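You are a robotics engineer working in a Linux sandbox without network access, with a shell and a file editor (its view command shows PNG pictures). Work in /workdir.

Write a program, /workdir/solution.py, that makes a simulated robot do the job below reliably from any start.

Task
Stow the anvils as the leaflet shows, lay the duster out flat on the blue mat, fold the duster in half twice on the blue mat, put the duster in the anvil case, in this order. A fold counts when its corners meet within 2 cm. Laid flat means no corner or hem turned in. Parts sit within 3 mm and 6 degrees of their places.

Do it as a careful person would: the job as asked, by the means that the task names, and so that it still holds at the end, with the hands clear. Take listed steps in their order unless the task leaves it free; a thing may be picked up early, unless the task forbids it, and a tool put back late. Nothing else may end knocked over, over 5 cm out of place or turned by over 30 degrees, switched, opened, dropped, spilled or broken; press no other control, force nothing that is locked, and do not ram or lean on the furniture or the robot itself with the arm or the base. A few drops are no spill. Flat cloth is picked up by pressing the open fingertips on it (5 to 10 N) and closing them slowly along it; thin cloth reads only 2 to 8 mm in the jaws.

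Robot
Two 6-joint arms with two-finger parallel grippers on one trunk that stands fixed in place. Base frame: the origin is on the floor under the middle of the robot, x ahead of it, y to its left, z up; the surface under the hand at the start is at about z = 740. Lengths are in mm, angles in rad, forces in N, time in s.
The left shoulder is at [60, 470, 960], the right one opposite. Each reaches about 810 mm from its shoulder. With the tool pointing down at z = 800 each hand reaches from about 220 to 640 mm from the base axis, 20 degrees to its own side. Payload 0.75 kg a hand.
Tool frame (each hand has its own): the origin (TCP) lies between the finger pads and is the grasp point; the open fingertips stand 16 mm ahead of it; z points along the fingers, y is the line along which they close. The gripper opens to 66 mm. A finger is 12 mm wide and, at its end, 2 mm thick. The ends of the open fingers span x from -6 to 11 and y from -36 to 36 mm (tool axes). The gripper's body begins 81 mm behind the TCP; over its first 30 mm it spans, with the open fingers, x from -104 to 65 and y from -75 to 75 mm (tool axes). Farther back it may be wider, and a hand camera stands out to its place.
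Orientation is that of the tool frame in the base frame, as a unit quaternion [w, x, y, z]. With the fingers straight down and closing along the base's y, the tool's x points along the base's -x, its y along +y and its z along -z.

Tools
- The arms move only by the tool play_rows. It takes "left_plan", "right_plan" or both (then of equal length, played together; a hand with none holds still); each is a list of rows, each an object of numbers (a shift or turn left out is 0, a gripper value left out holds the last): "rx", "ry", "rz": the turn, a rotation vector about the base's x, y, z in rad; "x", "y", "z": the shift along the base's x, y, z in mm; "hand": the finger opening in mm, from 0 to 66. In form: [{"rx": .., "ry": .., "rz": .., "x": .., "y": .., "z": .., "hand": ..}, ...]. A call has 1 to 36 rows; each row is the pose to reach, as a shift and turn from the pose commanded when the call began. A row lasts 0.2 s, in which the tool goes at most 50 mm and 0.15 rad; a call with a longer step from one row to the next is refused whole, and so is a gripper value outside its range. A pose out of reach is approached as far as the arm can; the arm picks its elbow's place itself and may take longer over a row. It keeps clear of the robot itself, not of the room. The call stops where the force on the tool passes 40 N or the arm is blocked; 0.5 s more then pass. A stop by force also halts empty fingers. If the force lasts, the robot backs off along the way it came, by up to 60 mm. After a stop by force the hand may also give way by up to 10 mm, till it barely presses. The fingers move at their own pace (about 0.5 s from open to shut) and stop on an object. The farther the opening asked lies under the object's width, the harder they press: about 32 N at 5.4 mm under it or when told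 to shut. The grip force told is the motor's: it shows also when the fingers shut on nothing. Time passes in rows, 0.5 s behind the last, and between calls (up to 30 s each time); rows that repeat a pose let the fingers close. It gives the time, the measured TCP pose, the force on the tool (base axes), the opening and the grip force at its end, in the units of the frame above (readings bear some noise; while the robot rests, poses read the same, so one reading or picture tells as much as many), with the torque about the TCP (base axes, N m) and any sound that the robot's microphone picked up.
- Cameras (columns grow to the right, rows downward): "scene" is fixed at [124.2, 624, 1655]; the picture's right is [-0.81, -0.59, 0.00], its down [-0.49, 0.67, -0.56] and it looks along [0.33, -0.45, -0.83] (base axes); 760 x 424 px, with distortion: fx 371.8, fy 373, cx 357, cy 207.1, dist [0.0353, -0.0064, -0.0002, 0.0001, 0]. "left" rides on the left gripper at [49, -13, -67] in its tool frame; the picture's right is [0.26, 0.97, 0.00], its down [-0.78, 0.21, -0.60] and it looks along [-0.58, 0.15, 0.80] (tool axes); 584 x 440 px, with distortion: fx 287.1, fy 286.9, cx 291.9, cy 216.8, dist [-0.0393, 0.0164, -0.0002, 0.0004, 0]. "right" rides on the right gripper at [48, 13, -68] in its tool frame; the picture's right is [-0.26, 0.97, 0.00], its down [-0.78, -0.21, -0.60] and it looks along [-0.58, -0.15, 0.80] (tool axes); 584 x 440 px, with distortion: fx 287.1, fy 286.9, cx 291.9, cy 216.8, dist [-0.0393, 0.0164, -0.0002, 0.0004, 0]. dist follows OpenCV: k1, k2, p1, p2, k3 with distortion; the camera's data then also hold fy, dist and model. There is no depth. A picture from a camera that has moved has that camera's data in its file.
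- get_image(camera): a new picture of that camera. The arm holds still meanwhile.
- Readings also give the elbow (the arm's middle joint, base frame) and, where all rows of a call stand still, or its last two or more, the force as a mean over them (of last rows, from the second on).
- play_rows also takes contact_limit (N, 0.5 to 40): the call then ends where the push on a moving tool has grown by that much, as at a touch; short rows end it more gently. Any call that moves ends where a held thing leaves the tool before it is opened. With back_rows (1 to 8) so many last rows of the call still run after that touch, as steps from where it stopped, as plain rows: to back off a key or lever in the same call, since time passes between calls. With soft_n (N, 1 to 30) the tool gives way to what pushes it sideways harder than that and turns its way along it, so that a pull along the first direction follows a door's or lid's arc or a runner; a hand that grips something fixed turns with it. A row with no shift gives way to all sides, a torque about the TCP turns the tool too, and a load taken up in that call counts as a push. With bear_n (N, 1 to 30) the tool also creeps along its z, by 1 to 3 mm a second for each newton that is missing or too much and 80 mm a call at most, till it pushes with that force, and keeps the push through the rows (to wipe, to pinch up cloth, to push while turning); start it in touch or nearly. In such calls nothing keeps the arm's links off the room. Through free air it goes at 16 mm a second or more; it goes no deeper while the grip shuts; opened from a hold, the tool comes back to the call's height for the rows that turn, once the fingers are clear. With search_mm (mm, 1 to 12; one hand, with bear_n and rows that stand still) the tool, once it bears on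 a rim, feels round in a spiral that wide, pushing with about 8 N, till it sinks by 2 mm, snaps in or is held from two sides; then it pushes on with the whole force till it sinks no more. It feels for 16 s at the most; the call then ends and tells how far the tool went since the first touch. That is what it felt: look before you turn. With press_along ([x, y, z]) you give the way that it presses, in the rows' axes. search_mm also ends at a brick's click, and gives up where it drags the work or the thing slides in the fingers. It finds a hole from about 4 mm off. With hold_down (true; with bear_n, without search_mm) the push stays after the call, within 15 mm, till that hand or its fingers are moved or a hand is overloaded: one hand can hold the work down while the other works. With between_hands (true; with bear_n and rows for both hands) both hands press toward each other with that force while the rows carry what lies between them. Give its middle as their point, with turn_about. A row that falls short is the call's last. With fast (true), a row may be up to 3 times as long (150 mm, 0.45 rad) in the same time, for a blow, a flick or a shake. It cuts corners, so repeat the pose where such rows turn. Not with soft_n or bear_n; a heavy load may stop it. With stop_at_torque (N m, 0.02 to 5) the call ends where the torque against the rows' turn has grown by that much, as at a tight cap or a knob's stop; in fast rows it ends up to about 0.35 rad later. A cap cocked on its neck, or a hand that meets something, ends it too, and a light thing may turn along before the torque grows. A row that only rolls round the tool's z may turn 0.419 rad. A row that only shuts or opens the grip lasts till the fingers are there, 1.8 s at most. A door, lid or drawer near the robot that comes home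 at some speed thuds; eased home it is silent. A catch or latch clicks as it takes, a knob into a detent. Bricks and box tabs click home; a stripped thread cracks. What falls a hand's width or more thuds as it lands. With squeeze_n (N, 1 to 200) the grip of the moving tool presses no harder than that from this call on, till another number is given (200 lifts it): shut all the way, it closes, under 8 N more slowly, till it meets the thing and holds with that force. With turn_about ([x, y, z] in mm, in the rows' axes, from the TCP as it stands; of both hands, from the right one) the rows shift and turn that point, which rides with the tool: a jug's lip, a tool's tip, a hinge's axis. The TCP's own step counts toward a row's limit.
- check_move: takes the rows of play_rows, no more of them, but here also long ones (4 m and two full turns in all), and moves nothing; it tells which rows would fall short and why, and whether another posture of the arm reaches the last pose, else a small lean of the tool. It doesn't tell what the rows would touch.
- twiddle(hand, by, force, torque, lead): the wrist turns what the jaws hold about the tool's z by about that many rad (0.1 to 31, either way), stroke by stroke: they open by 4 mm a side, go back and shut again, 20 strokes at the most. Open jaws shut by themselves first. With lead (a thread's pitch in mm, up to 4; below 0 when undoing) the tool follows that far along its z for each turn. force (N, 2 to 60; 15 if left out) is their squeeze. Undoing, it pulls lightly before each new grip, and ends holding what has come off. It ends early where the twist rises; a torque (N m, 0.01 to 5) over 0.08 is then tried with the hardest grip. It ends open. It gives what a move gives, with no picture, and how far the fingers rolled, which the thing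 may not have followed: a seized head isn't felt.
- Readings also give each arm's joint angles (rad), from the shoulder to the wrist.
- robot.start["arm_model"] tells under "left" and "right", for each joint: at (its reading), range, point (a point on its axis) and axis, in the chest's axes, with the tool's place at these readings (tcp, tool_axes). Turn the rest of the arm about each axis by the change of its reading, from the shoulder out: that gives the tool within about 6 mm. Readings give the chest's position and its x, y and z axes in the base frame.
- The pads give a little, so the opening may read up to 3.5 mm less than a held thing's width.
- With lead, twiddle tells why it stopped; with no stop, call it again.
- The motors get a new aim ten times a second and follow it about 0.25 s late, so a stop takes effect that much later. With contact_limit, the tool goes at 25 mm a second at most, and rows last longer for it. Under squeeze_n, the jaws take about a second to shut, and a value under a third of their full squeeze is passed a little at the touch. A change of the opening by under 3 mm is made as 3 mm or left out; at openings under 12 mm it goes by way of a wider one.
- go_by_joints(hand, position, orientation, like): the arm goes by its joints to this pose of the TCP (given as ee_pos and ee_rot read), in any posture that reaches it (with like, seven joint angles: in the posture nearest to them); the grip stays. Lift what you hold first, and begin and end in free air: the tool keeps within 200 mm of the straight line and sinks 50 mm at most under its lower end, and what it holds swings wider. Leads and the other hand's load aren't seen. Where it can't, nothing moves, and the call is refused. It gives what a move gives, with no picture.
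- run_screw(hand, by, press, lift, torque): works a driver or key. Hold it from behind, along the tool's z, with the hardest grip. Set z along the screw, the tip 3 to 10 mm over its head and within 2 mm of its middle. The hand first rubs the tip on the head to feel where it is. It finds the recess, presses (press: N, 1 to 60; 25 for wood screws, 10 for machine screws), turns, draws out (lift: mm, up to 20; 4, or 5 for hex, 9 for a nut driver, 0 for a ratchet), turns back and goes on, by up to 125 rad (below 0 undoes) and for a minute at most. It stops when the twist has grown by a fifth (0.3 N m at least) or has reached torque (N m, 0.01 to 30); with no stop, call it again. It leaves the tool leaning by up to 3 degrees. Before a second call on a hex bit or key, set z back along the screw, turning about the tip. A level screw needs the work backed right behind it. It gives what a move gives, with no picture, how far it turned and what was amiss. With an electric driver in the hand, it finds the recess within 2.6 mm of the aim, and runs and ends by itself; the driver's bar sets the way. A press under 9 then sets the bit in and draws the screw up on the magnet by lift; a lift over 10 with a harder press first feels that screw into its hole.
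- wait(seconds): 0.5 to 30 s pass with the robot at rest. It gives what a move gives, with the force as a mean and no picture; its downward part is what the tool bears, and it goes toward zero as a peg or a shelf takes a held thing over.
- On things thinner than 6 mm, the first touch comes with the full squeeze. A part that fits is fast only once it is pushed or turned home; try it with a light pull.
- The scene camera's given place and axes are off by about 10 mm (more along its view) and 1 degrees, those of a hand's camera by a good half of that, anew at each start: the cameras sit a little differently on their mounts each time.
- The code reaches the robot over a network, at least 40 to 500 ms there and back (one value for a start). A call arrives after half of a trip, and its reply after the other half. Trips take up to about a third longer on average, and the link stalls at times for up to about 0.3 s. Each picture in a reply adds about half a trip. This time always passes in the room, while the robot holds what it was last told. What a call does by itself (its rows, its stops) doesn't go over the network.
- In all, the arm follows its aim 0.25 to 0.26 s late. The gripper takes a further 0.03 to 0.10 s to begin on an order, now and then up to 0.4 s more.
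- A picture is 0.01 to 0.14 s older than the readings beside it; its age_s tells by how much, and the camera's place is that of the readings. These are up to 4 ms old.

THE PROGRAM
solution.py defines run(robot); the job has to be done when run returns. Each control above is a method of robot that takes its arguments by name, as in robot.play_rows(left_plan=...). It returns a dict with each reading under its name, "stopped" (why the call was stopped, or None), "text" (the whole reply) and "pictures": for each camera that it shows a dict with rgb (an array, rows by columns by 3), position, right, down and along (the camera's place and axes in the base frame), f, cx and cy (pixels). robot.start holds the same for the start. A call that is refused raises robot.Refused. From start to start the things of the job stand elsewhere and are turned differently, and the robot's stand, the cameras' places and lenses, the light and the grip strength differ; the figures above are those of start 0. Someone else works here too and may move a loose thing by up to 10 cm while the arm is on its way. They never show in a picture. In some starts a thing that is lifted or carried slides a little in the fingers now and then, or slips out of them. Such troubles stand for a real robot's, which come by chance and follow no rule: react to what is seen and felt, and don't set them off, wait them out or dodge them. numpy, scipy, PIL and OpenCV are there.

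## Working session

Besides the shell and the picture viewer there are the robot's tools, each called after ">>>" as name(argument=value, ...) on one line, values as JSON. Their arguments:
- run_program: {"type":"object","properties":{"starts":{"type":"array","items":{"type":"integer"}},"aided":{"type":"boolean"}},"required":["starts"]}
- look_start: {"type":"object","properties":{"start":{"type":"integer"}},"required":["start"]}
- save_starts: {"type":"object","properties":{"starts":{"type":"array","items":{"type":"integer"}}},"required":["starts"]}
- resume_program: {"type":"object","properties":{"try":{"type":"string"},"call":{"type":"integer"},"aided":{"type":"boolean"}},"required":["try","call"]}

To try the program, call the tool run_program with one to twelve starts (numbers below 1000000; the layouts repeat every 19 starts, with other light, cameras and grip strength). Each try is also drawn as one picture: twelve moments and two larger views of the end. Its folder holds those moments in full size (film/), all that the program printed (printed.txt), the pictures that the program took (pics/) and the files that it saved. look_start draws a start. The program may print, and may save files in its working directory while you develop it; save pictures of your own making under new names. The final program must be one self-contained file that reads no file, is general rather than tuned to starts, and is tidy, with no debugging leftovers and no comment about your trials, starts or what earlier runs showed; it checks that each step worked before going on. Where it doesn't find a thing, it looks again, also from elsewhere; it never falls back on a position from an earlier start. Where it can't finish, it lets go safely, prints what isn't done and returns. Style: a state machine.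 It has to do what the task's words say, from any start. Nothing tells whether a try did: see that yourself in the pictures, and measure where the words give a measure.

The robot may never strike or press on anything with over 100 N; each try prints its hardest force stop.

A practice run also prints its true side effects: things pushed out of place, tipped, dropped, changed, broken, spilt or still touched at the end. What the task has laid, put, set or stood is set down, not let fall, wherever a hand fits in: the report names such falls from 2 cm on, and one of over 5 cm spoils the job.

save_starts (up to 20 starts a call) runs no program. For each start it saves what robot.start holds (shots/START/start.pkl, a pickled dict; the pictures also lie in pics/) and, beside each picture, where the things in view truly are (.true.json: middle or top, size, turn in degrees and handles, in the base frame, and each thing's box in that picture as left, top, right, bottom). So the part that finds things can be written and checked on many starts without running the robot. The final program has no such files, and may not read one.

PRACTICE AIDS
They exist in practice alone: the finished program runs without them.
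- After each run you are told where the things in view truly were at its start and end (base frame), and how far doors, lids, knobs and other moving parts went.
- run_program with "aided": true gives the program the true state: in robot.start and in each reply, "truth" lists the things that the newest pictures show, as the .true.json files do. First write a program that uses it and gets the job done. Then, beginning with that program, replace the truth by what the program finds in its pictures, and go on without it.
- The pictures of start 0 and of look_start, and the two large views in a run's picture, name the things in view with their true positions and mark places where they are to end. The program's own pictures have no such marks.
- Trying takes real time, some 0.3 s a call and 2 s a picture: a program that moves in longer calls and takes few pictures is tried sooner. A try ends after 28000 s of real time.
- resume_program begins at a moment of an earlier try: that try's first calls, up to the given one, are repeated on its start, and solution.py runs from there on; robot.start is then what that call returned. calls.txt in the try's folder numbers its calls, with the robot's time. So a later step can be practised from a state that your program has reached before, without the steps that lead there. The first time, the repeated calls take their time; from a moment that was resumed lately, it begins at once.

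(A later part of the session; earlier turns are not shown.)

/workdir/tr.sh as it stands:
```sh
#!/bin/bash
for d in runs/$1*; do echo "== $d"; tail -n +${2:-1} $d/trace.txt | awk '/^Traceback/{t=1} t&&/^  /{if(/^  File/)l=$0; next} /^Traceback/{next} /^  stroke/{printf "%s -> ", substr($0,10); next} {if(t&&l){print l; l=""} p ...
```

>>> run_program(starts=[0,3,5,7,13,18], aided=true)

```text
start 0: the program ran to its end; ended at 269 s after 133 calls; force stops 0; side effects: none; picture: runs/038_start0/film.png
truly, at the start (base frame, mm): flat anvil middle [343.0, 333.0, 760.0], turned -102.0 degrees; vee anvil middle [315.0, 492.0, 763.0], turned 25.0 degrees; ball anvil middle [454.0, 553.0, 765.0], turned -93.0 degrees; spot anvil middle [284.0, 243.0, 767.0], turned -85.0 degrees; duster middle [484.0, -240.0, 741.0], its own corners [[300.0, -336.0, 741.0], [569.0, -420.0, 742.0], [658.0, -151.0, 743.0], [390.0, -67.0, 743.0]], 100% lying open; blue mat top [485.0, 25.0, 742.0], turned -90.0 degrees; anvil case top [488.0, 345.0, 748.0], turned -90.0 degrees; anvil case middle [525.0, 345.0, 760.0], turned -90.0 degrees
truly, at the end (base frame, mm): flat anvil middle [343.0, 333.0, 760.0], turned -102.0 degrees; vee anvil middle [315.0, 492.0, 763.0], turned 25.0 degrees; ball anvil middle [454.0, 553.0, 765.0], turned -93.0 degrees; spot anvil middle [284.0, 243.0, 767.0], turned -85.0 degrees; duster middle [476.0, 283.0, 763.0], its own corners [[483.0, 136.0, 743.0], [494.0, 153.0, 743.0], [572.0, 369.0, 749.0], [553.0, 385.0, 756.0]], 41% lying open; anvil case top [488.0, 345.0, 748.0], turned -90.0 degrees; anvil case middle [525.0, 345.0, 760.0], turned -90.0 degrees

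start 3: the program ran to its end; ended at 268 s after 127 calls; force stops 0; side effects: none; picture: runs/038_start3/film.png
truly, at the start (base frame, mm): flat anvil middle [303.0, 350.0, 760.0], turned -96.0 degrees; vee anvil middle [337.0, 555.0, 763.0], turned -157.0 degrees; ball anvil middle [510.0, 568.0, 765.0], turned 74.0 degrees; spot anvil middle [321.0, 433.0, 767.0], turned -15.0 degrees; duster middle [546.0, -207.0, 741.0], its own corners [[472.0, -396.0, 723.0], [729.0, -286.0, 742.0], [618.0, -25.0, 743.0], [361.0, -139.0, 741.0]], 100% lying open; blue mat top [485.0, 75.0, 742.0], turned -90.0 degrees; anvil case top [488.0, 395.0, 748.0], turned -90.0 degrees; anvil case middle [525.0, 395.0, 760.0], turned -90.0 degrees
truly, at the end (base frame, mm): flat anvil middle [303.0, 350.0, 760.0], turned -96.0 degrees; vee anvil middle [337.0, 555.0, 763.0], turned -157.0 degrees; ball anvil middle [510.0, 568.0, 765.0], turned 74.0 degrees; spot anvil middle [321.0, 433.0, 767.0], turned -15.0 degrees; duster middle [449.0, 305.0, 764.0], its own corners [[444.0, 185.0, 743.0], [474.0, 219.0, 755.0], [545.0, 447.0, 749.0], [493.0, 218.0, 743.0]], 40% lying open; blue mat top [485.0, 75.0, 742.0], turned -90.0 degrees; anvil case top [488.0, 395.0, 748.0], turned -90.0 degrees; anvil case middle [525.0, 395.0, 760.0], turned -90.0 degrees

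start 5: the program ran to its end; ended at 267 s after 117 calls; force stops 0; side effects: none; picture: runs/038_start5/film.png
truly, at the start (base frame, mm): flat anvil middle [332.0, 171.0, 760.0], turned -62.0 degrees; vee anvil middle [402.0, 380.0, 763.0], turned 86.0 degrees; ball anvil middle [464.0, 398.0, 765.0], turned 91.0 degrees; spot anvil middle [292.0, 108.0, 767.0], turned -96.0 degrees; duster middle [427.0, -396.0, 741.0], its own corners [[284.0, -545.0, 741.0], [565.0, -539.0, 742.0], [565.0, -256.0, 743.0], [284.0, -261.0, 743.0]], 100% lying open; blue mat top [485.0, -125.0, 742.0], turned -90.0 degrees; anvil case top [488.0, 195.0, 748.0], turned -90.0 degrees; anvil case middle [525.0, 195.0, 760.0], turned -90.0 degrees; leaflet middle [801.0, 82.0, 873.0], turned -88.0 degrees
truly, at the end (base frame, mm): flat anvil middle [332.0, 171.0, 760.0], turned -62.0 degrees; vee anvil middle [402.0, 380.0, 763.0], turned 86.0 degrees; ball anvil middle [464.0, 398.0, 765.0], turned 91.0 degrees; spot anvil middle [292.0, 108.0, 767.0], turned -96.0 degrees; duster middle [466.0, 142.0, 763.0], its own corners [[502.0, 65.0, 758.0], [471.0, 47.0, 747.0], [550.0, 244.0, 754.0], [537.0, 236.0, 749.0]], 41% lying open; blue mat top [485.0, -125.0, 742.0], turned -90.0 degrees; anvil case top [488.0, 195.0, 748.0], turned -90.0 degrees; anvil case middle [525.0, 195.0, 760.0], turned -90.0 degrees

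start 7: the program ran to its end; ended at 316 s after 144 calls; force stops 0; side effects: none; picture: runs/038_start7/film.png
truly, at the start (base frame, mm): flat anvil middle [291.0, 264.0, 760.0], turned -109.0 degrees; vee anvil middle [445.0, 455.0, 763.0], turned -130.0 degrees; ball anvil middle [340.0, 328.0, 765.0], turned 49.0 degrees; spot anvil middle [307.0, 194.0, 767.0], turned -101.0 degrees; duster middle [468.0, -336.0, 740.0], its own corners [[348.0, -487.0, 708.0], [625.0, -459.0, 742.0], [584.0, -179.0, 743.0], [306.0, -224.0, 743.0]], 100% lying open; blue mat top [485.0, -25.0, 742.0], turned -90.0 degrees; anvil case top [488.0, 295.0, 748.0], turned -90.0 degrees; anvil case middle [525.0, 295.0, 760.0], turned -90.0 degrees; red terminal nut middle [620.0, 645.0, 751.0], turned 90.0 degrees; brass test panel middle [697.0, 630.0, 810.0], turned -90.0 degrees; end cap middle [560.0, 680.0, 749.0], turned 90.0 degrees
truly, at the end (base frame, mm): flat anvil middle [291.0, 264.0, 760.0], turned -109.0 degrees; vee anvil middle [445.0, 455.0, 763.0], turned -130.0 degrees; ball anvil middle [340.0, 328.0, 765.0], turned 49.0 degrees; spot anvil middle [307.0, 194.0, 767.0], turned -101.0 degrees; duster middle [448.0, 199.0, 763.0], its own corners [[439.0, 74.0, 743.0], [492.0, 89.0, 743.0], [544.0, 340.0, 749.0], [472.0, 115.0, 743.0]], 43% lying open; blue mat top [485.0, -25.0, 742.0], turned -90.0 degrees; anvil case top [488.0, 295.0, 748.0], turned -90.0 degrees; anvil case middle [525.0, 295.0, 760.0], turned -90.0 degrees

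start 13: the program ran to its end; ended at 301 s after 126 calls; force stops 0; side effects: none; picture: runs/038_start13/film.png
truly, at the start (base frame, mm): flat anvil middle [312.0, 223.0, 760.0], turned -93.0 degrees; vee anvil middle [310.0, 330.0, 763.0], turned 54.0 degrees; ball anvil middle [324.0, 406.0, 765.0], turned -50.0 degrees; spot anvil middle [292.0, 152.0, 767.0], turned -79.0 degrees; duster middle [540.0, -427.0, 734.0], its own corners [[354.0, -520.0, 733.0], [618.0, -519.0, 637.0], [718.0, -351.0, 741.0], [452.0, -257.0, 745.0]], 88% lying open; blue mat top [485.0, -75.0, 742.0], turned -90.0 degrees; anvil case top [488.0, 245.0, 748.0], turned -90.0 degrees; anvil case middle [525.0, 245.0, 760.0], turned -90.0 degrees
truly, at the end (base frame, mm): flat anvil middle [312.0, 223.0, 760.0], turned -93.0 degrees; vee anvil middle [310.0, 330.0, 763.0], turned 54.0 degrees; ball anvil middle [324.0, 406.0, 765.0], turned -50.0 degrees; spot anvil middle [292.0, 152.0, 767.0], turned -79.0 degrees; duster middle [474.0, 125.0, 761.0], its own corners [[461.0, -63.0, 748.0], [493.0, 50.0, 743.0], [540.0, 296.0, 754.0], [488.0, 70.0, 743.0]], 35% lying open; blue mat top [485.0, -75.0, 742.0], turned -90.0 degrees; anvil case top [488.0, 245.0, 748.0], turned -90.0 degrees; anvil case middle [525.0, 245.0, 760.0], turned -90.0 degrees

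start 18: the program ran to its end; ended at 340 s after 168 calls; force stops 0; side effects: none; picture: runs/038_start18/film.png
truly, at the start (base frame, mm): flat anvil middle [304.0, 293.0, 760.0], turned -167.0 degrees; vee anvil middle [318.0, 435.0, 763.0], turned -145.0 degrees; ball anvil middle [399.0, 440.0, 765.0], turned 133.0 degrees; spot anvil middle [320.0, 232.0, 767.0], turned -116.0 degrees; duster middle [464.0, -344.0, 739.0], its own corners [[270.0, -417.0, 741.0], [524.0, -475.0, 670.0], [649.0, -280.0, 741.0], [393.0, -161.0, 743.0]], 100% lying open; blue mat top [485.0, -25.0, 742.0], turned -90.0 degrees; anvil case top [488.0, 295.0, 748.0], turned -90.0 degrees; anvil case middle [525.0, 295.0, 760.0], turned -90.0 degrees
truly, at the end (base frame, mm): flat anvil middle [304.0, 293.0, 760.0], turned -167.0 degrees; vee anvil middle [318.0, 435.0, 763.0], turned -145.0 degrees; ball anvil middle [399.0, 440.0, 765.0], turned 133.0 degrees; duster middle [472.0, 219.0, 757.0], its own corners [[532.0, 80.0, 743.0], [486.0, 75.0, 743.0], [559.0, 327.0, 759.0], [543.0, 336.0, 749.0]], 49% lying open; blue mat top [485.0, -25.0, 742.0], turned -90.0 degrees; anvil case top [488.0, 295.0, 748.0], turned -90.0 degrees; anvil case middle [525.0, 295.0, 760.0], turned -90.0 degrees
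```

```bash
cd /workdir; ./tr.sh 038; python top.py 260 1.1 4 038:second,stowed
```

```text
== runs/038_start0
9 flat [284 279 284 280] [401 395] 77.5 [479 -246] -18 top 0 
l [-73 122] 140@66 c23 -> 21 flat [283 281 284 279] [400 397] 77.0 [479 -117] -39 top 0 
l [-122 122] 80@147 c28 -> 33 flat [283 280 283 281] [400 397] 76.9 [456 -65] -26 top 0 
l [-122 122] 40@160 c17 -> 43 flat [283 280 283 280] [400 397] 76.8 [442 -47] -20 top 0 
l [122 122] 90@59 c11 -> 55 flat [281 276 284 281] [400 392] 76.0 [504 5] -10 top 2 
l [-122 122] 100@153 c5 -> 65 flat [279 280 282 281] [398 396] 76.4 [481 28] -6 top 0 
l [-122 122] 60@156 c6 -> 74 flat [281 278 283 280] [398 395] 76.6 [441 69] 0 top 0 
 pinched l2.3 r3.9 [-10 -17] [-10 -3] slid [3 -2]
 hangs l2.3 r2.0 [-18 2 15] [-14 4 1]
92 first_fold [142 291 113 287] [308 323] 39.1 [440 103] -2 D-A [-14 -10] C-B [-13 -8] 
 pinched r6.2 l2.3 [-30 21] [11 7] slid [0 1]
 hangs r2.0 l2.3 [6 24 22] [-62 -31 0]
110 second_fold [178 117 154 162] [180 246] 24.0 [413 2] 0 DCB-A [21 -128 -5] [69 -133 -5] [32 -33 -5] MAX 150 
128 stowed [251 129 261 48] [246 288] 29.4 [486 281] -18 DCB-A [-70 -249 -13] [-59 -232 -13] [19 -16 -7] MAX 259 
== runs/038_start13
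9 flat [179 280 275 301] [397 332] 63.5 [536 -389] -20 top 1 
r [-132 132] 220@89 c45 -> 18 flat [285 281 283 281] [402 396] 77.2 [491 -235] -40 top 0 
l [-121 121] 130@141 c21 -> 27 flat [283 278 284 281] [401 396] 76.9 [443 -135] -20 top 0 
r [121 -73] 40@-13 c12 -> 36 flat [281 280 281 281] [397 397] 76.5 [476 -151] -12 top 0 
l [-121 122] 90@150 c8 -> 45 flat [282 280 283 279] [398 397] 76.6 [473 -148] -11 top 0 
l [-122 121] 80@151 c8 -> 58 flat [282 279 285 281] [400 397] 76.6 [419 -89] -4 top 0 
l [122 122] 30@69 c6 -> 68 flat [280 277 282 280] [400 392] 75.8 [431 -71] -0 top 4 
 pinched r2.1 l2.5 [-3 11] [-2 -1] slid [-1 -1]
 hangs r2.1 l2.5 [-9 -9 -4] [-5 -5 -6]
87 first_fold [140 282 139 284] [307 324] 38.6 [442 -39] -1 D-A [-4 4] C-B [-1 -4] 
 pinched r2.7 l2.7 [-0 -15] [6 -6] slid [0 -2]
 hangs r2.1 l2.7 [-24 -11 2] [-68 -85 0]
103 second_fold [150 136 152 168] [186 237] 25.1 [412 -63] 4 DCB-A [-30 -122 0] [39 -51 0] [6 12 0] MAX 138 
121 stowed [357 28 262 157] [263 367] 23.1 [473 121] -26 DCB-A [-28 -133 5] [5 -20 0] [53 226 11] MAX 368 
== runs/038_start18
9 flat [210 281 283 289] [402 346] 71.9 [453 -322] -27 top 0 
r [-121 121] 20@154 c79 -> 18 flat [228 278 284 287] [401 357] 74.3 [441 -318] -24 top 0 
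r [-36 121] 130@61 c37 -> 26 flat [282 282 283 278] [402 394] 76.6 [489 -219] -35 top 0 
l [-121 122] 130@104 c22 -> 37 flat [281 278 283 282] [400 395] 76.9 [468 -147] -35 top 0 
l [-122 122] 60@116 c17 -> 51 flat [282 277 284 281] [399 396] 76.8 [450 -94] -32 top 0 
r [121 -73] 90@-26 c12 -> 62 flat [282 279 280 281] [397 396] 76.2 [511 -154] -18 top 0 
l [-121 122] 160@151 c8 -> 71 flat [280 279 282 280] [396 397] 75.9 [442 -77] -6 top 0 
r [122 -121] 40@-7 c7 -> 80 flat [280 276 283 279] [395 396] 75.7 [466 -88] 2 top 0 
r [-122 -122] 10@-130 c7 -> 88 flat [278 277 284 282] [397 395] 75.9 [466 -88] 2 top 0 
r [-122 -121] 10@-130 c7 -> 98 flat [280 279 283 281] [401 393] 76.4 [461 -94] 2 top 2 
l [-122 122] 40@117 c3 -> 107 flat [282 279 283 279] [398 396] 76.2 [434 -60] -2 top 0 
 pinched r3.8 l3.8 [-2 6] [-2 2] slid [2 -0]
 hangs r2.2 l2.2 [-7 -1 -5] [-6 -13 -4]
129 first_fold [142 284 140 284] [308 325] 39.0 [440 -40] 1 D-A [-4 3] C-B [-3 -6] 
 pinched r2.2 l2.7 [0 -15] [5 -2] slid [2 -1]
 hangs r2.2 l2.5 [-9 13 1] [-74 -17 0]
146 second_fold [176 128 155 123] [187 226] 24.6 [417 -56] 1 DCB-A [-39 -110 0] [41 -103 0] [8 -16 0] MAX 116 
163 stowed [250 140 273 133] [289 300] 34.9 [479 217] -7 DCB-A [-14 -256 -6] [-60 -260 -6] [16 -9 10] MAX 267 
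== runs/038_start3
9 flat [281 282 261 281] [384 397] 76.6 [539 -206] 22 top 0 
r [-36 122] 60@113 c23 -> 18 flat [282 278 282 281] [400 394] 76.9 [503 -170] 13 top 0 
l [-73 122] 160@98 c15 -> 28 flat [282 280 283 278] [398 396] 76.6 [426 -39] -12 top 0 
l [121 121] 90@60 c11 -> 40 flat [282 278 283 283] [400 396] 76.5 [481 13] -4 top 2 
l [-122 121] 80@141 c7 -> 51 flat [281 278 283 281] [400 394] 76.5 [424 76] -1 top 0 
 pinched l2.1 r7.3 [-15 -15] [-12 5] slid [1 -1]
 hangs l2.1 r2.4 [-14 -9 8] [-7 -10 -2]
68 first_fold [140 283 116 282] [302 319] 38.4 [435 101] -1 D-A [-9 -7] C-B [-7 -5] 
 pinched r2.4 l1.0 [1 -4] [14 -1] slid [0 -0]
 [81] play_rows stopped in row 3 (left hand): the held thing left the tool; the commanded pose is now the measured one
 [81] PRINT Hitch in fold_twice: stopped in row 3 (left hand): the held thing left the tool; the commanded pose is now the measured one
81 let_go check_first_fold
84 first_fold [142 265 138 237] [279 295] 34.2 [424 86] 3 D-A [-11 0] C-B [4 -4] 
 pinched r2.4 l2.4 [-21 21] [2 17] slid [-7 -3]
 hangs r2.4 l2.4 [-14 34 27] [-19 11 0]
103 second_fold [138 148 147 132] [185 213] 21.0 [399 15] -10 DCB-A [44 -41 0] [46 -52 1] [34 -30 0] MAX 69 
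122 stowed [39 286 111 262] [284 278] 28.5 [440 319] 42 DCB-A [-49 -33 0] [-19 1 12] [52 229 6] MAX 281 
== runs/038_start5
9 flat [282 280 283 280] [401 395] 77.3 [428 -397] 0 top 0 
r [121 121] 70@43 c27 -> 18 flat [280 280 283 280] [400 393] 76.8 [488 -358] 2 top 0 
r [-36 121] 200@87 c20 -> 26 flat [282 281 284 276] [398 396] 76.3 [474 -165] -14 top 0 
l [-122 122] 80@148 c8 -> 37 flat [281 279 283 280] [399 395] 76.3 [449 -137] -10 top 0 
l [-121 122] 50@164 c7 -> 47 flat [281 280 284 279] [399 395] 76.5 [419 -107] -3 top 0 
l [121 121] 30@64 c4 -> 57 flat [280 277 282 279] [400 391] 76.0 [435 -87] 0 top 3 
 pinched r2.9 l2.7 [-6 2] [-5 -0] slid [1 3]
 hangs r2.6 l2.6 [-15 -17 7] [-11 2 -4]
76 first_fold [142 287 125 287] [308 324] 38.8 [439 -39] -1 D-A [-7 -1] C-B [-6 -4] 
 pinched r3.7 l2.4 [-1 -13] [11 -14] slid [2 -2]
 hangs r2.2 l2.4 [-32 -11 6] [-71 -83 0]
93 second_fold [180 136 148 130] [180 236] 23.4 [413 -63] -3 DCB-A [-36 -129 0] [40 -57 0] [10 5 0] MAX 142 
112 stowed [183 131 234 107] [234 243] 30.7 [479 155] -2 DCB-A [-35 -171 9] [-66 -189 -2] [13 8 5] MAX 212 
== runs/038_start7
9 flat [282 280 250 278] [376 395] 75.0 [463 -332] 6 top 0 
r [121 122] 20@21 c30 -> 19 flat [283 281 272 281] [394 396] 77.2 [479 -330] 5 top 0 
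r [-36 122] 170@91 c26 -> 27 flat [283 280 284 276] [399 395] 76.6 [449 -169] -11 top 0 
l [0 122] 10@79 c20 -> 38 flat [283 279 284 274] [399 393] 76.5 [449 -161] -10 top 0 
r [122 -36] 30@-4 c16 -> 50 flat [282 279 282 280] [399 395] 76.8 [474 -167] -5 top 0 
l [-36 121] 80@92 c11 -> 61 flat [280 279 284 275] [395 395] 76.1 [462 -87] -8 top 0 
l [-133 132] 50@178 c7 -> 73 flat [281 279 283 278] [397 395] 76.2 [438 -65] 0 top 0 
 pinched r3.1 l2.3 [-3 9] [-2 2] slid [2 2]
 hangs r2.3 l2.3 [-6 -2 -6] [-3 -1 -3]
94 first_fold [142 283 140 276] [305 321] 38.5 [439 -39] -0 D-A [-4 5] C-B [-3 -3] 
 [104] PRINT Hitch in fold_twice: the fingers hold no cloth
104 let_go check_first_fold
107 first_fold [137 279 140 243] [287 303] 35.0 [434 -45] 1 D-A [-10 15] C-B [2 -1] 
 pinched r2.5 l2.0 [-3 -33] [-0 -16] slid [1 -2]
 hangs r2.3 l2.0 [-37 -23 8] [-26 15 12]
122 second_fold [166 135 141 147] [188 226] 21.9 [397 -51] 2 DCB-A [-6 -12 0] [23 -27 0] [13 35 0] MAX 63 
139 stowed [279 31 281 119] [287 286] 30.2 [445 207] -33 DCB-A [-33 -41 0] [20 -26 0] [73 225 6] MAX 286 
```

View /workdir/tmp/a.png

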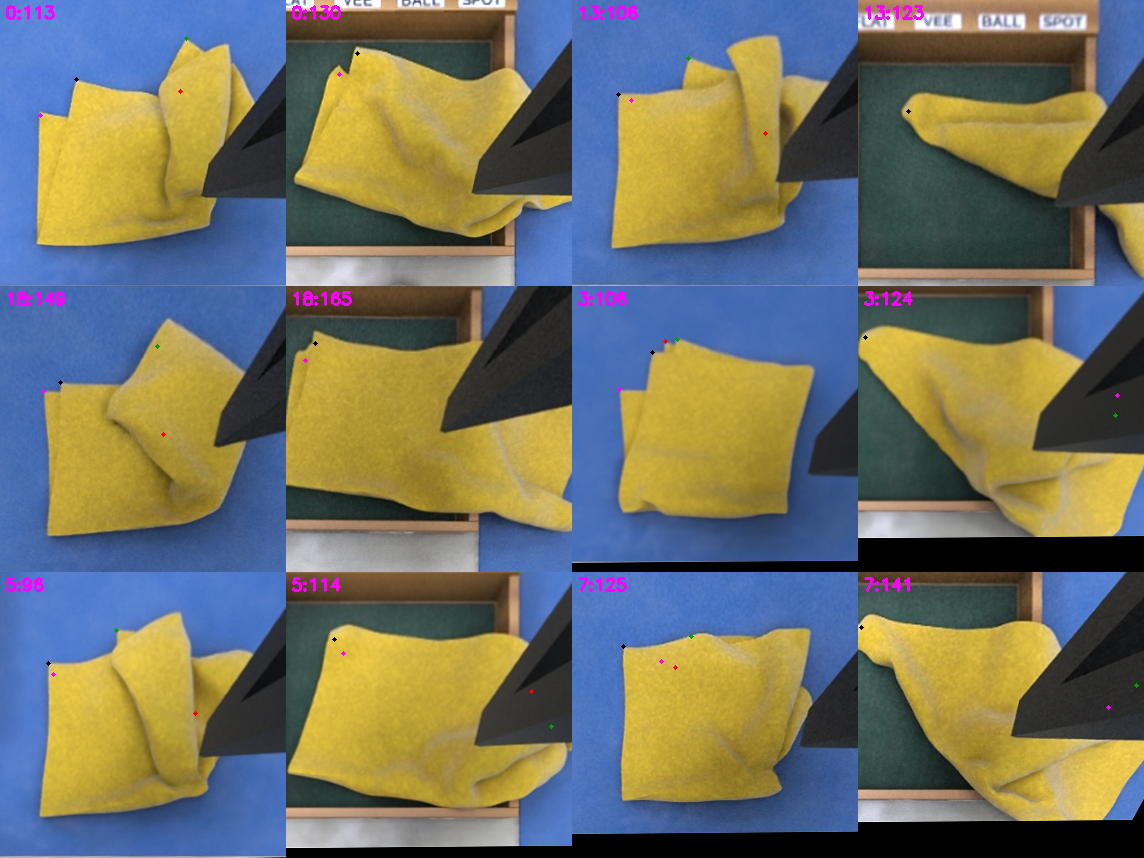

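```bash
cd /workdir; for f in dev/e1{1,2,3,4,5}.py; do echo "## $f"; cut -c1-220 $f | head -24; done; for r in 021 022 024; do grep -v CLOSE runs/${r}_*/trace.txt | tail -n +2 | sed 's/, /,/g' | cut -c1-130 | head -24; done
```

```text
## dev/e11.py
def fold_once(c):
    FL, NL, NR, FR = overview('released', c)
    ey = flat(FL - FR); n = np.cross(UP, ey); idx = {L: 3, R: 2}; low = {L: 0, R: 1}
    def miss(tag): C = corners(); note('   ', tag, 'miss', *[(C[idx[a]] - C[low[a]]).round() for a in idx])
    H0 = H = grab({L: [FL, n, -ey], R: [FR, n, ey]}, side=VAR['side']); 
    w = SIDE / 2 - VAR['side']; T = {L: NL, R: NR}
    def arc(s, z, d=0):
        ey = flat(T[L] - T[R]); mid = (T[L] + T[R]) / 2 + np.cross(ey, UP) * (42 - d)
        return {a: (at_height(H0[a][0] + (mid + sg(a) * w * ey - H0[a][0]) * s, MAT_TOP + z), tool_axes(heading(-sg(a) * ey))) for a in H0}
    H = carry(H, moved(H, UP * 25 + n * 22), arc(0.45, 66), arc(0.75, 66))
    for a in H:
        p = Outline(rig.look(a), MAT_TOP + 1).corner(sg(a) * 135 * DEG)
        if p is None: note('   no corner', REC.n())
        T[a] = corners()[low[a]] if p is None else p
    H = carry(H, arc(1, 20)); rel('down', idx, n)
    rig.grip(H, [30]); miss('open')
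    H = carry(H, arc(1, 9, 10), arc(1, 9, 54), arc(1, 70, 50), step=12); miss('swept')
def fold_twice(c):
    FL, NL, NR, FR = overview('fold 1', c)
    near, far, S, M, S2, M2 = (R, L, NL, FL, NR, FR) if c < 0 else (L, R, NR, FR, NL, FL)
    ids = [0, 3, 2, 1] if c < 0 else [1, 2, 3, 0]
    n = flat(S2 + M2 - S - M); e = np.cross(n, UP) * sg(near); o, out, lam = VAR['two']
    H = {near: hem_grip(near, S, n, e, o, out, 16, lam, tilt=20, face=0), far: hem_grip(far, M, n, -e, o, out, 12, lam, tilt=-8, face=0)}
    go({near: moved(H, UP * 50)[near]}, o); go({far: moved(H, (50, 60 * sg(far), 110))[far]}, o); go({far: moved(H, UP * 50)[far]})
## dev/e12.py
def pairs(tag):
    C = corners(); D = cdist(C, C) + 999 * np.eye(4); note('   ', tag, 'corners', C.round().astype(int).tolist(), 'gaps', L.gap, R.gap)
def fold_once(c):
    FL, NL, NR, FR = overview('released', c)
    ey = flat(FL + NL - FR - NR); n = np.cross(UP, ey); o = VAR['o1']; ins = 18
    P = {L: at_height((FL + NL) / 2 - ins * ey, MAT_TOP + 1), R: at_height((FR + NR) / 2 + ins * ey, MAT_TOP + 1)}
    H = {a: level(a, P[a], n, 0, face=-sg(a) * np.pi / 2) for a in P}
    go(moved(H, UP * 60), o); pinch(H); rig.look(L); rig.look(R); pairs('pinched %d' % REC.n())
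    w = length(P[L] - P[R]) / 2
    def both(x, z): return {a: (np.array([x, c + sg(a) * w, MAT_TOP + z]), tool_axes(-sg(a) * np.pi / 2)) for a in H}
    H = carry(H, moved(H, UP * 60), both(P[L][0], 160)); rig.picture('scene'); pairs('hanging %d' % REC.n())
    x0 = 335
    H = carry(H, both(x0, 150)); rig.wait(1)
    H = carry(H, both(x0 + 8, 120), both(x0 + 45, 70), both(x0 + 100, 28), both(x0 + 130, 8), step=12); rig.look(L); pairs('down %d' % REC.n())
    rig.grip(H, [56]); pairs('open'); carry(H, moved(H, UP * 60))
def fold_twice(c):
    FL, NL, NR, FR = overview('fold 1', c)
    near, far = (R, L) if c < 0 else (L, R)
    ey = flat(FL + NL - FR - NR); ex = np.cross(ey, UP); o = VAR['o2']
    P = {near: at_height((NL + NR) / 2 + 22 * ex, MAT_TOP + 2), far: at_height((FL + FR) / 2 - 16 * ex, MAT_TOP + 2)}
    H = {near: level(near, P[near], ey, 0, tilt=24, face=0), far: level(far, P[far], ey, 0, tilt=-22, face=0)}
    go({near: moved(H, UP * 50)[near]}, o); go({far: moved(H, (50, 60 * sg(far), 110))[far]}, o); go({far: moved(H, UP * 50)[far]})
    pinch(H); H0 = H; rig.look(near); pairs('pinched %d' % REC.n())
    H = carry(H, moved(H, UP * 160)); rig.look(near); rig.picture('scene'); pairs('hanging %d' % REC.n())
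## dev/e13.py
def main(robot):
    global VAR
    begin(robot, RESUME); yc = cal.mat[1]; c = np.sign(yc) * max(abs(yc) - 41, 48)
    VAR = dict(dside=60, side=18, o1=44, o2=56); note(VAR)
    FL, NL, NR, FR = overview('fold 1', c); C = corners()
    p = at_height(C[0] + (30, -45, 0), MAT_TOP + 3); q = at_height(C[1] + (30, 25, 0), MAT_TOP + 3)
    H = {L: (p, tool_axes(-1.0, 0.1)), R: (q, tool_axes(1.0, 0.1))}
    go(moved(H, UP * 50), 0); touch(H, 3); pairs('pressed'); note(L.force, R.force, L.tip() - p, R.tip() - q)
    G = {L: (p + (-10, -22, 0), H[L][1]), R: (q + (12, -20, 0), H[R][1])}
    carry(H, G, step=4); pairs('slid'); note(L.force, R.force, L.tip() - p, R.tip() - q)
    L.press = R.press = 0; carry(G, moved(G, UP * 50)); pairs('up')
    fold_twice(c)
## dev/e14.py
def main(robot):
    global VAR
    begin(robot, globals().get('RESUME')); yc = cal.mat[1]; c = np.sign(yc) * max(abs(yc) - 35, 0)
    VAR = dict(press=3, o1=36); note(VAR)
    lay_out(c); fold_once(c); overview('fold 1', c)
## dev/e15.py
def main(robot):
    global VAR
    begin(robot, RESUME); yc = cal.mat[1]; c = np.sign(yc) * max(abs(yc) - 35, 0)
    VAR = {'in': 9, 'o2': 40}; fold_twice(c)
[4] released duster [[278,86,743],[294,-195,744],[572,-177,747],[554,81,743]] 755.0 1.0 gaps 65.7 66.1
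   pinch left tilt 0 z 1.9 f 9.7 slid 4 f 12.5 GAP 8.5
   pinch right tilt 0 z 1.2 f 11.5 slid 2 f 10.8 GAP 2.2
    pinched 11 corners [[293,87,743],[310,-194,744],[561,-181,746],[536,85,743]] gaps 8.5 2.2
    hanging 13 corners [[406,104,790],[399,-176,774],[407,-191,778],[408,71,770]] gaps 2.3 2.2
    down 17 corners [[354,106,743],[339,-175,751],[352,-194,746],[342,70,751]] gaps 2.3 2.2
    open corners [[353,106,743],[338,-175,750],[352,-194,747],[342,70,751]] gaps 56.2 55.6
[24] fold 1 duster [[353,106,743],[338,-175,750],[352,-194,747],[341,70,751]] 762.0 0.53 gaps 66.1 65.5
  [29] play_rows ['right hand out of reach,approached as far as the arm can: row 29 (row 29: the arm would meet the other arm; sho
Traceback (most recent call last):
  File "solution.py",line 875,in run
    try: main(REC)
         ~~~~^^^^^
  File "solution.py",line 1078,in main
    fold_once(c); fold_twice(c)
                  ~~~~~~~~~~^^^
  File "solution.py",line 1066,in fold_twice
    pinch(H); H0 = H; rig.look(near); pairs('pinched %d' % REC.n())
    ~~~~~^^^
  File "solution.py",line 996,in pinch
    touch(H); T = {a: (a.tip(),a.force[2]) for a in H}
    ~~~~~^^^
  File "solution.py",line 989,in touch
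    rig.line({a: P(a,z0) for a in H},step=10)
[6] fold 1 duster [[352,106,743],[338,-175,750],[352,-194,747],[341,70,751]] 762.0 0.53 gaps 66.1 65.5
    pressed corners [[352,105,743],[338,-174,748],[352,-194,747],[341,70,751]] gaps 0.0 0.0
[-4.4  6.2  7.4] [-0.7 -1.2  6.1] [-3.9  3.1  0.7] [-1.  -1.1  1.5]
    slid corners [[355,80,755],[350,-190,749],[352,-195,747],[341,70,751]] gaps 0.0 0.0
[-6.6 10.2  5. ] [ 4.5  5.1 -4.1] [ -7.7 -18.7   1. ] [ 10.4 -17.2   1.5]
    up corners [[342,84,751],[351,-189,750],[352,-194,745],[341,70,751]] gaps 0.0 0.0
[15] fold 1 duster [[342,84,751],[351,-189,750],[352,-194,745],[341,70,751]] 757.0 0.52 gaps 66.1 66.1
  [20] play_rows ['right hand out of reach,approached as far as the arm can: row 35 (row 35: the arm would meet the other arm; sho
Traceback (most recent call last):
  File "solution.py",line 875,in run
    try: main(REC)
         ~~~~^^^^^
  File "solution.py",line 1090,in main
    fold_twice(c)
    ~~~~~~~~~~^^^
  File "solution.py",line 1066,in fold_twice
    pinch(H); H0 = H; rig.look(near); pairs('pinched %d' % REC.n())
    ~~~~~^^^
  File "solution.py",line 996,in pinch
    touch(H); T = {a: (a.tip(),a.force[2]) for a in H}
    ~~~~~^^^
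  File "solution.py",line 989,in touch
    rig.line({a: P(a,z0) for a in H},step=10)
    ~~~~~~~~^^^^^^^^^^^^^^^^^^^^^^^^^^^^^^^^^^^
[ 1.4 -4.9 13.8]
    pinched corners [[316,-144,743],[341,-176,743],[349,106,746],[327,63,743]] gaps 4.8 65.9
    lifted corners [[307,-127,743],[341,-176,743],[349,106,746],[321,42,743]] gaps 4.2 65.9
```

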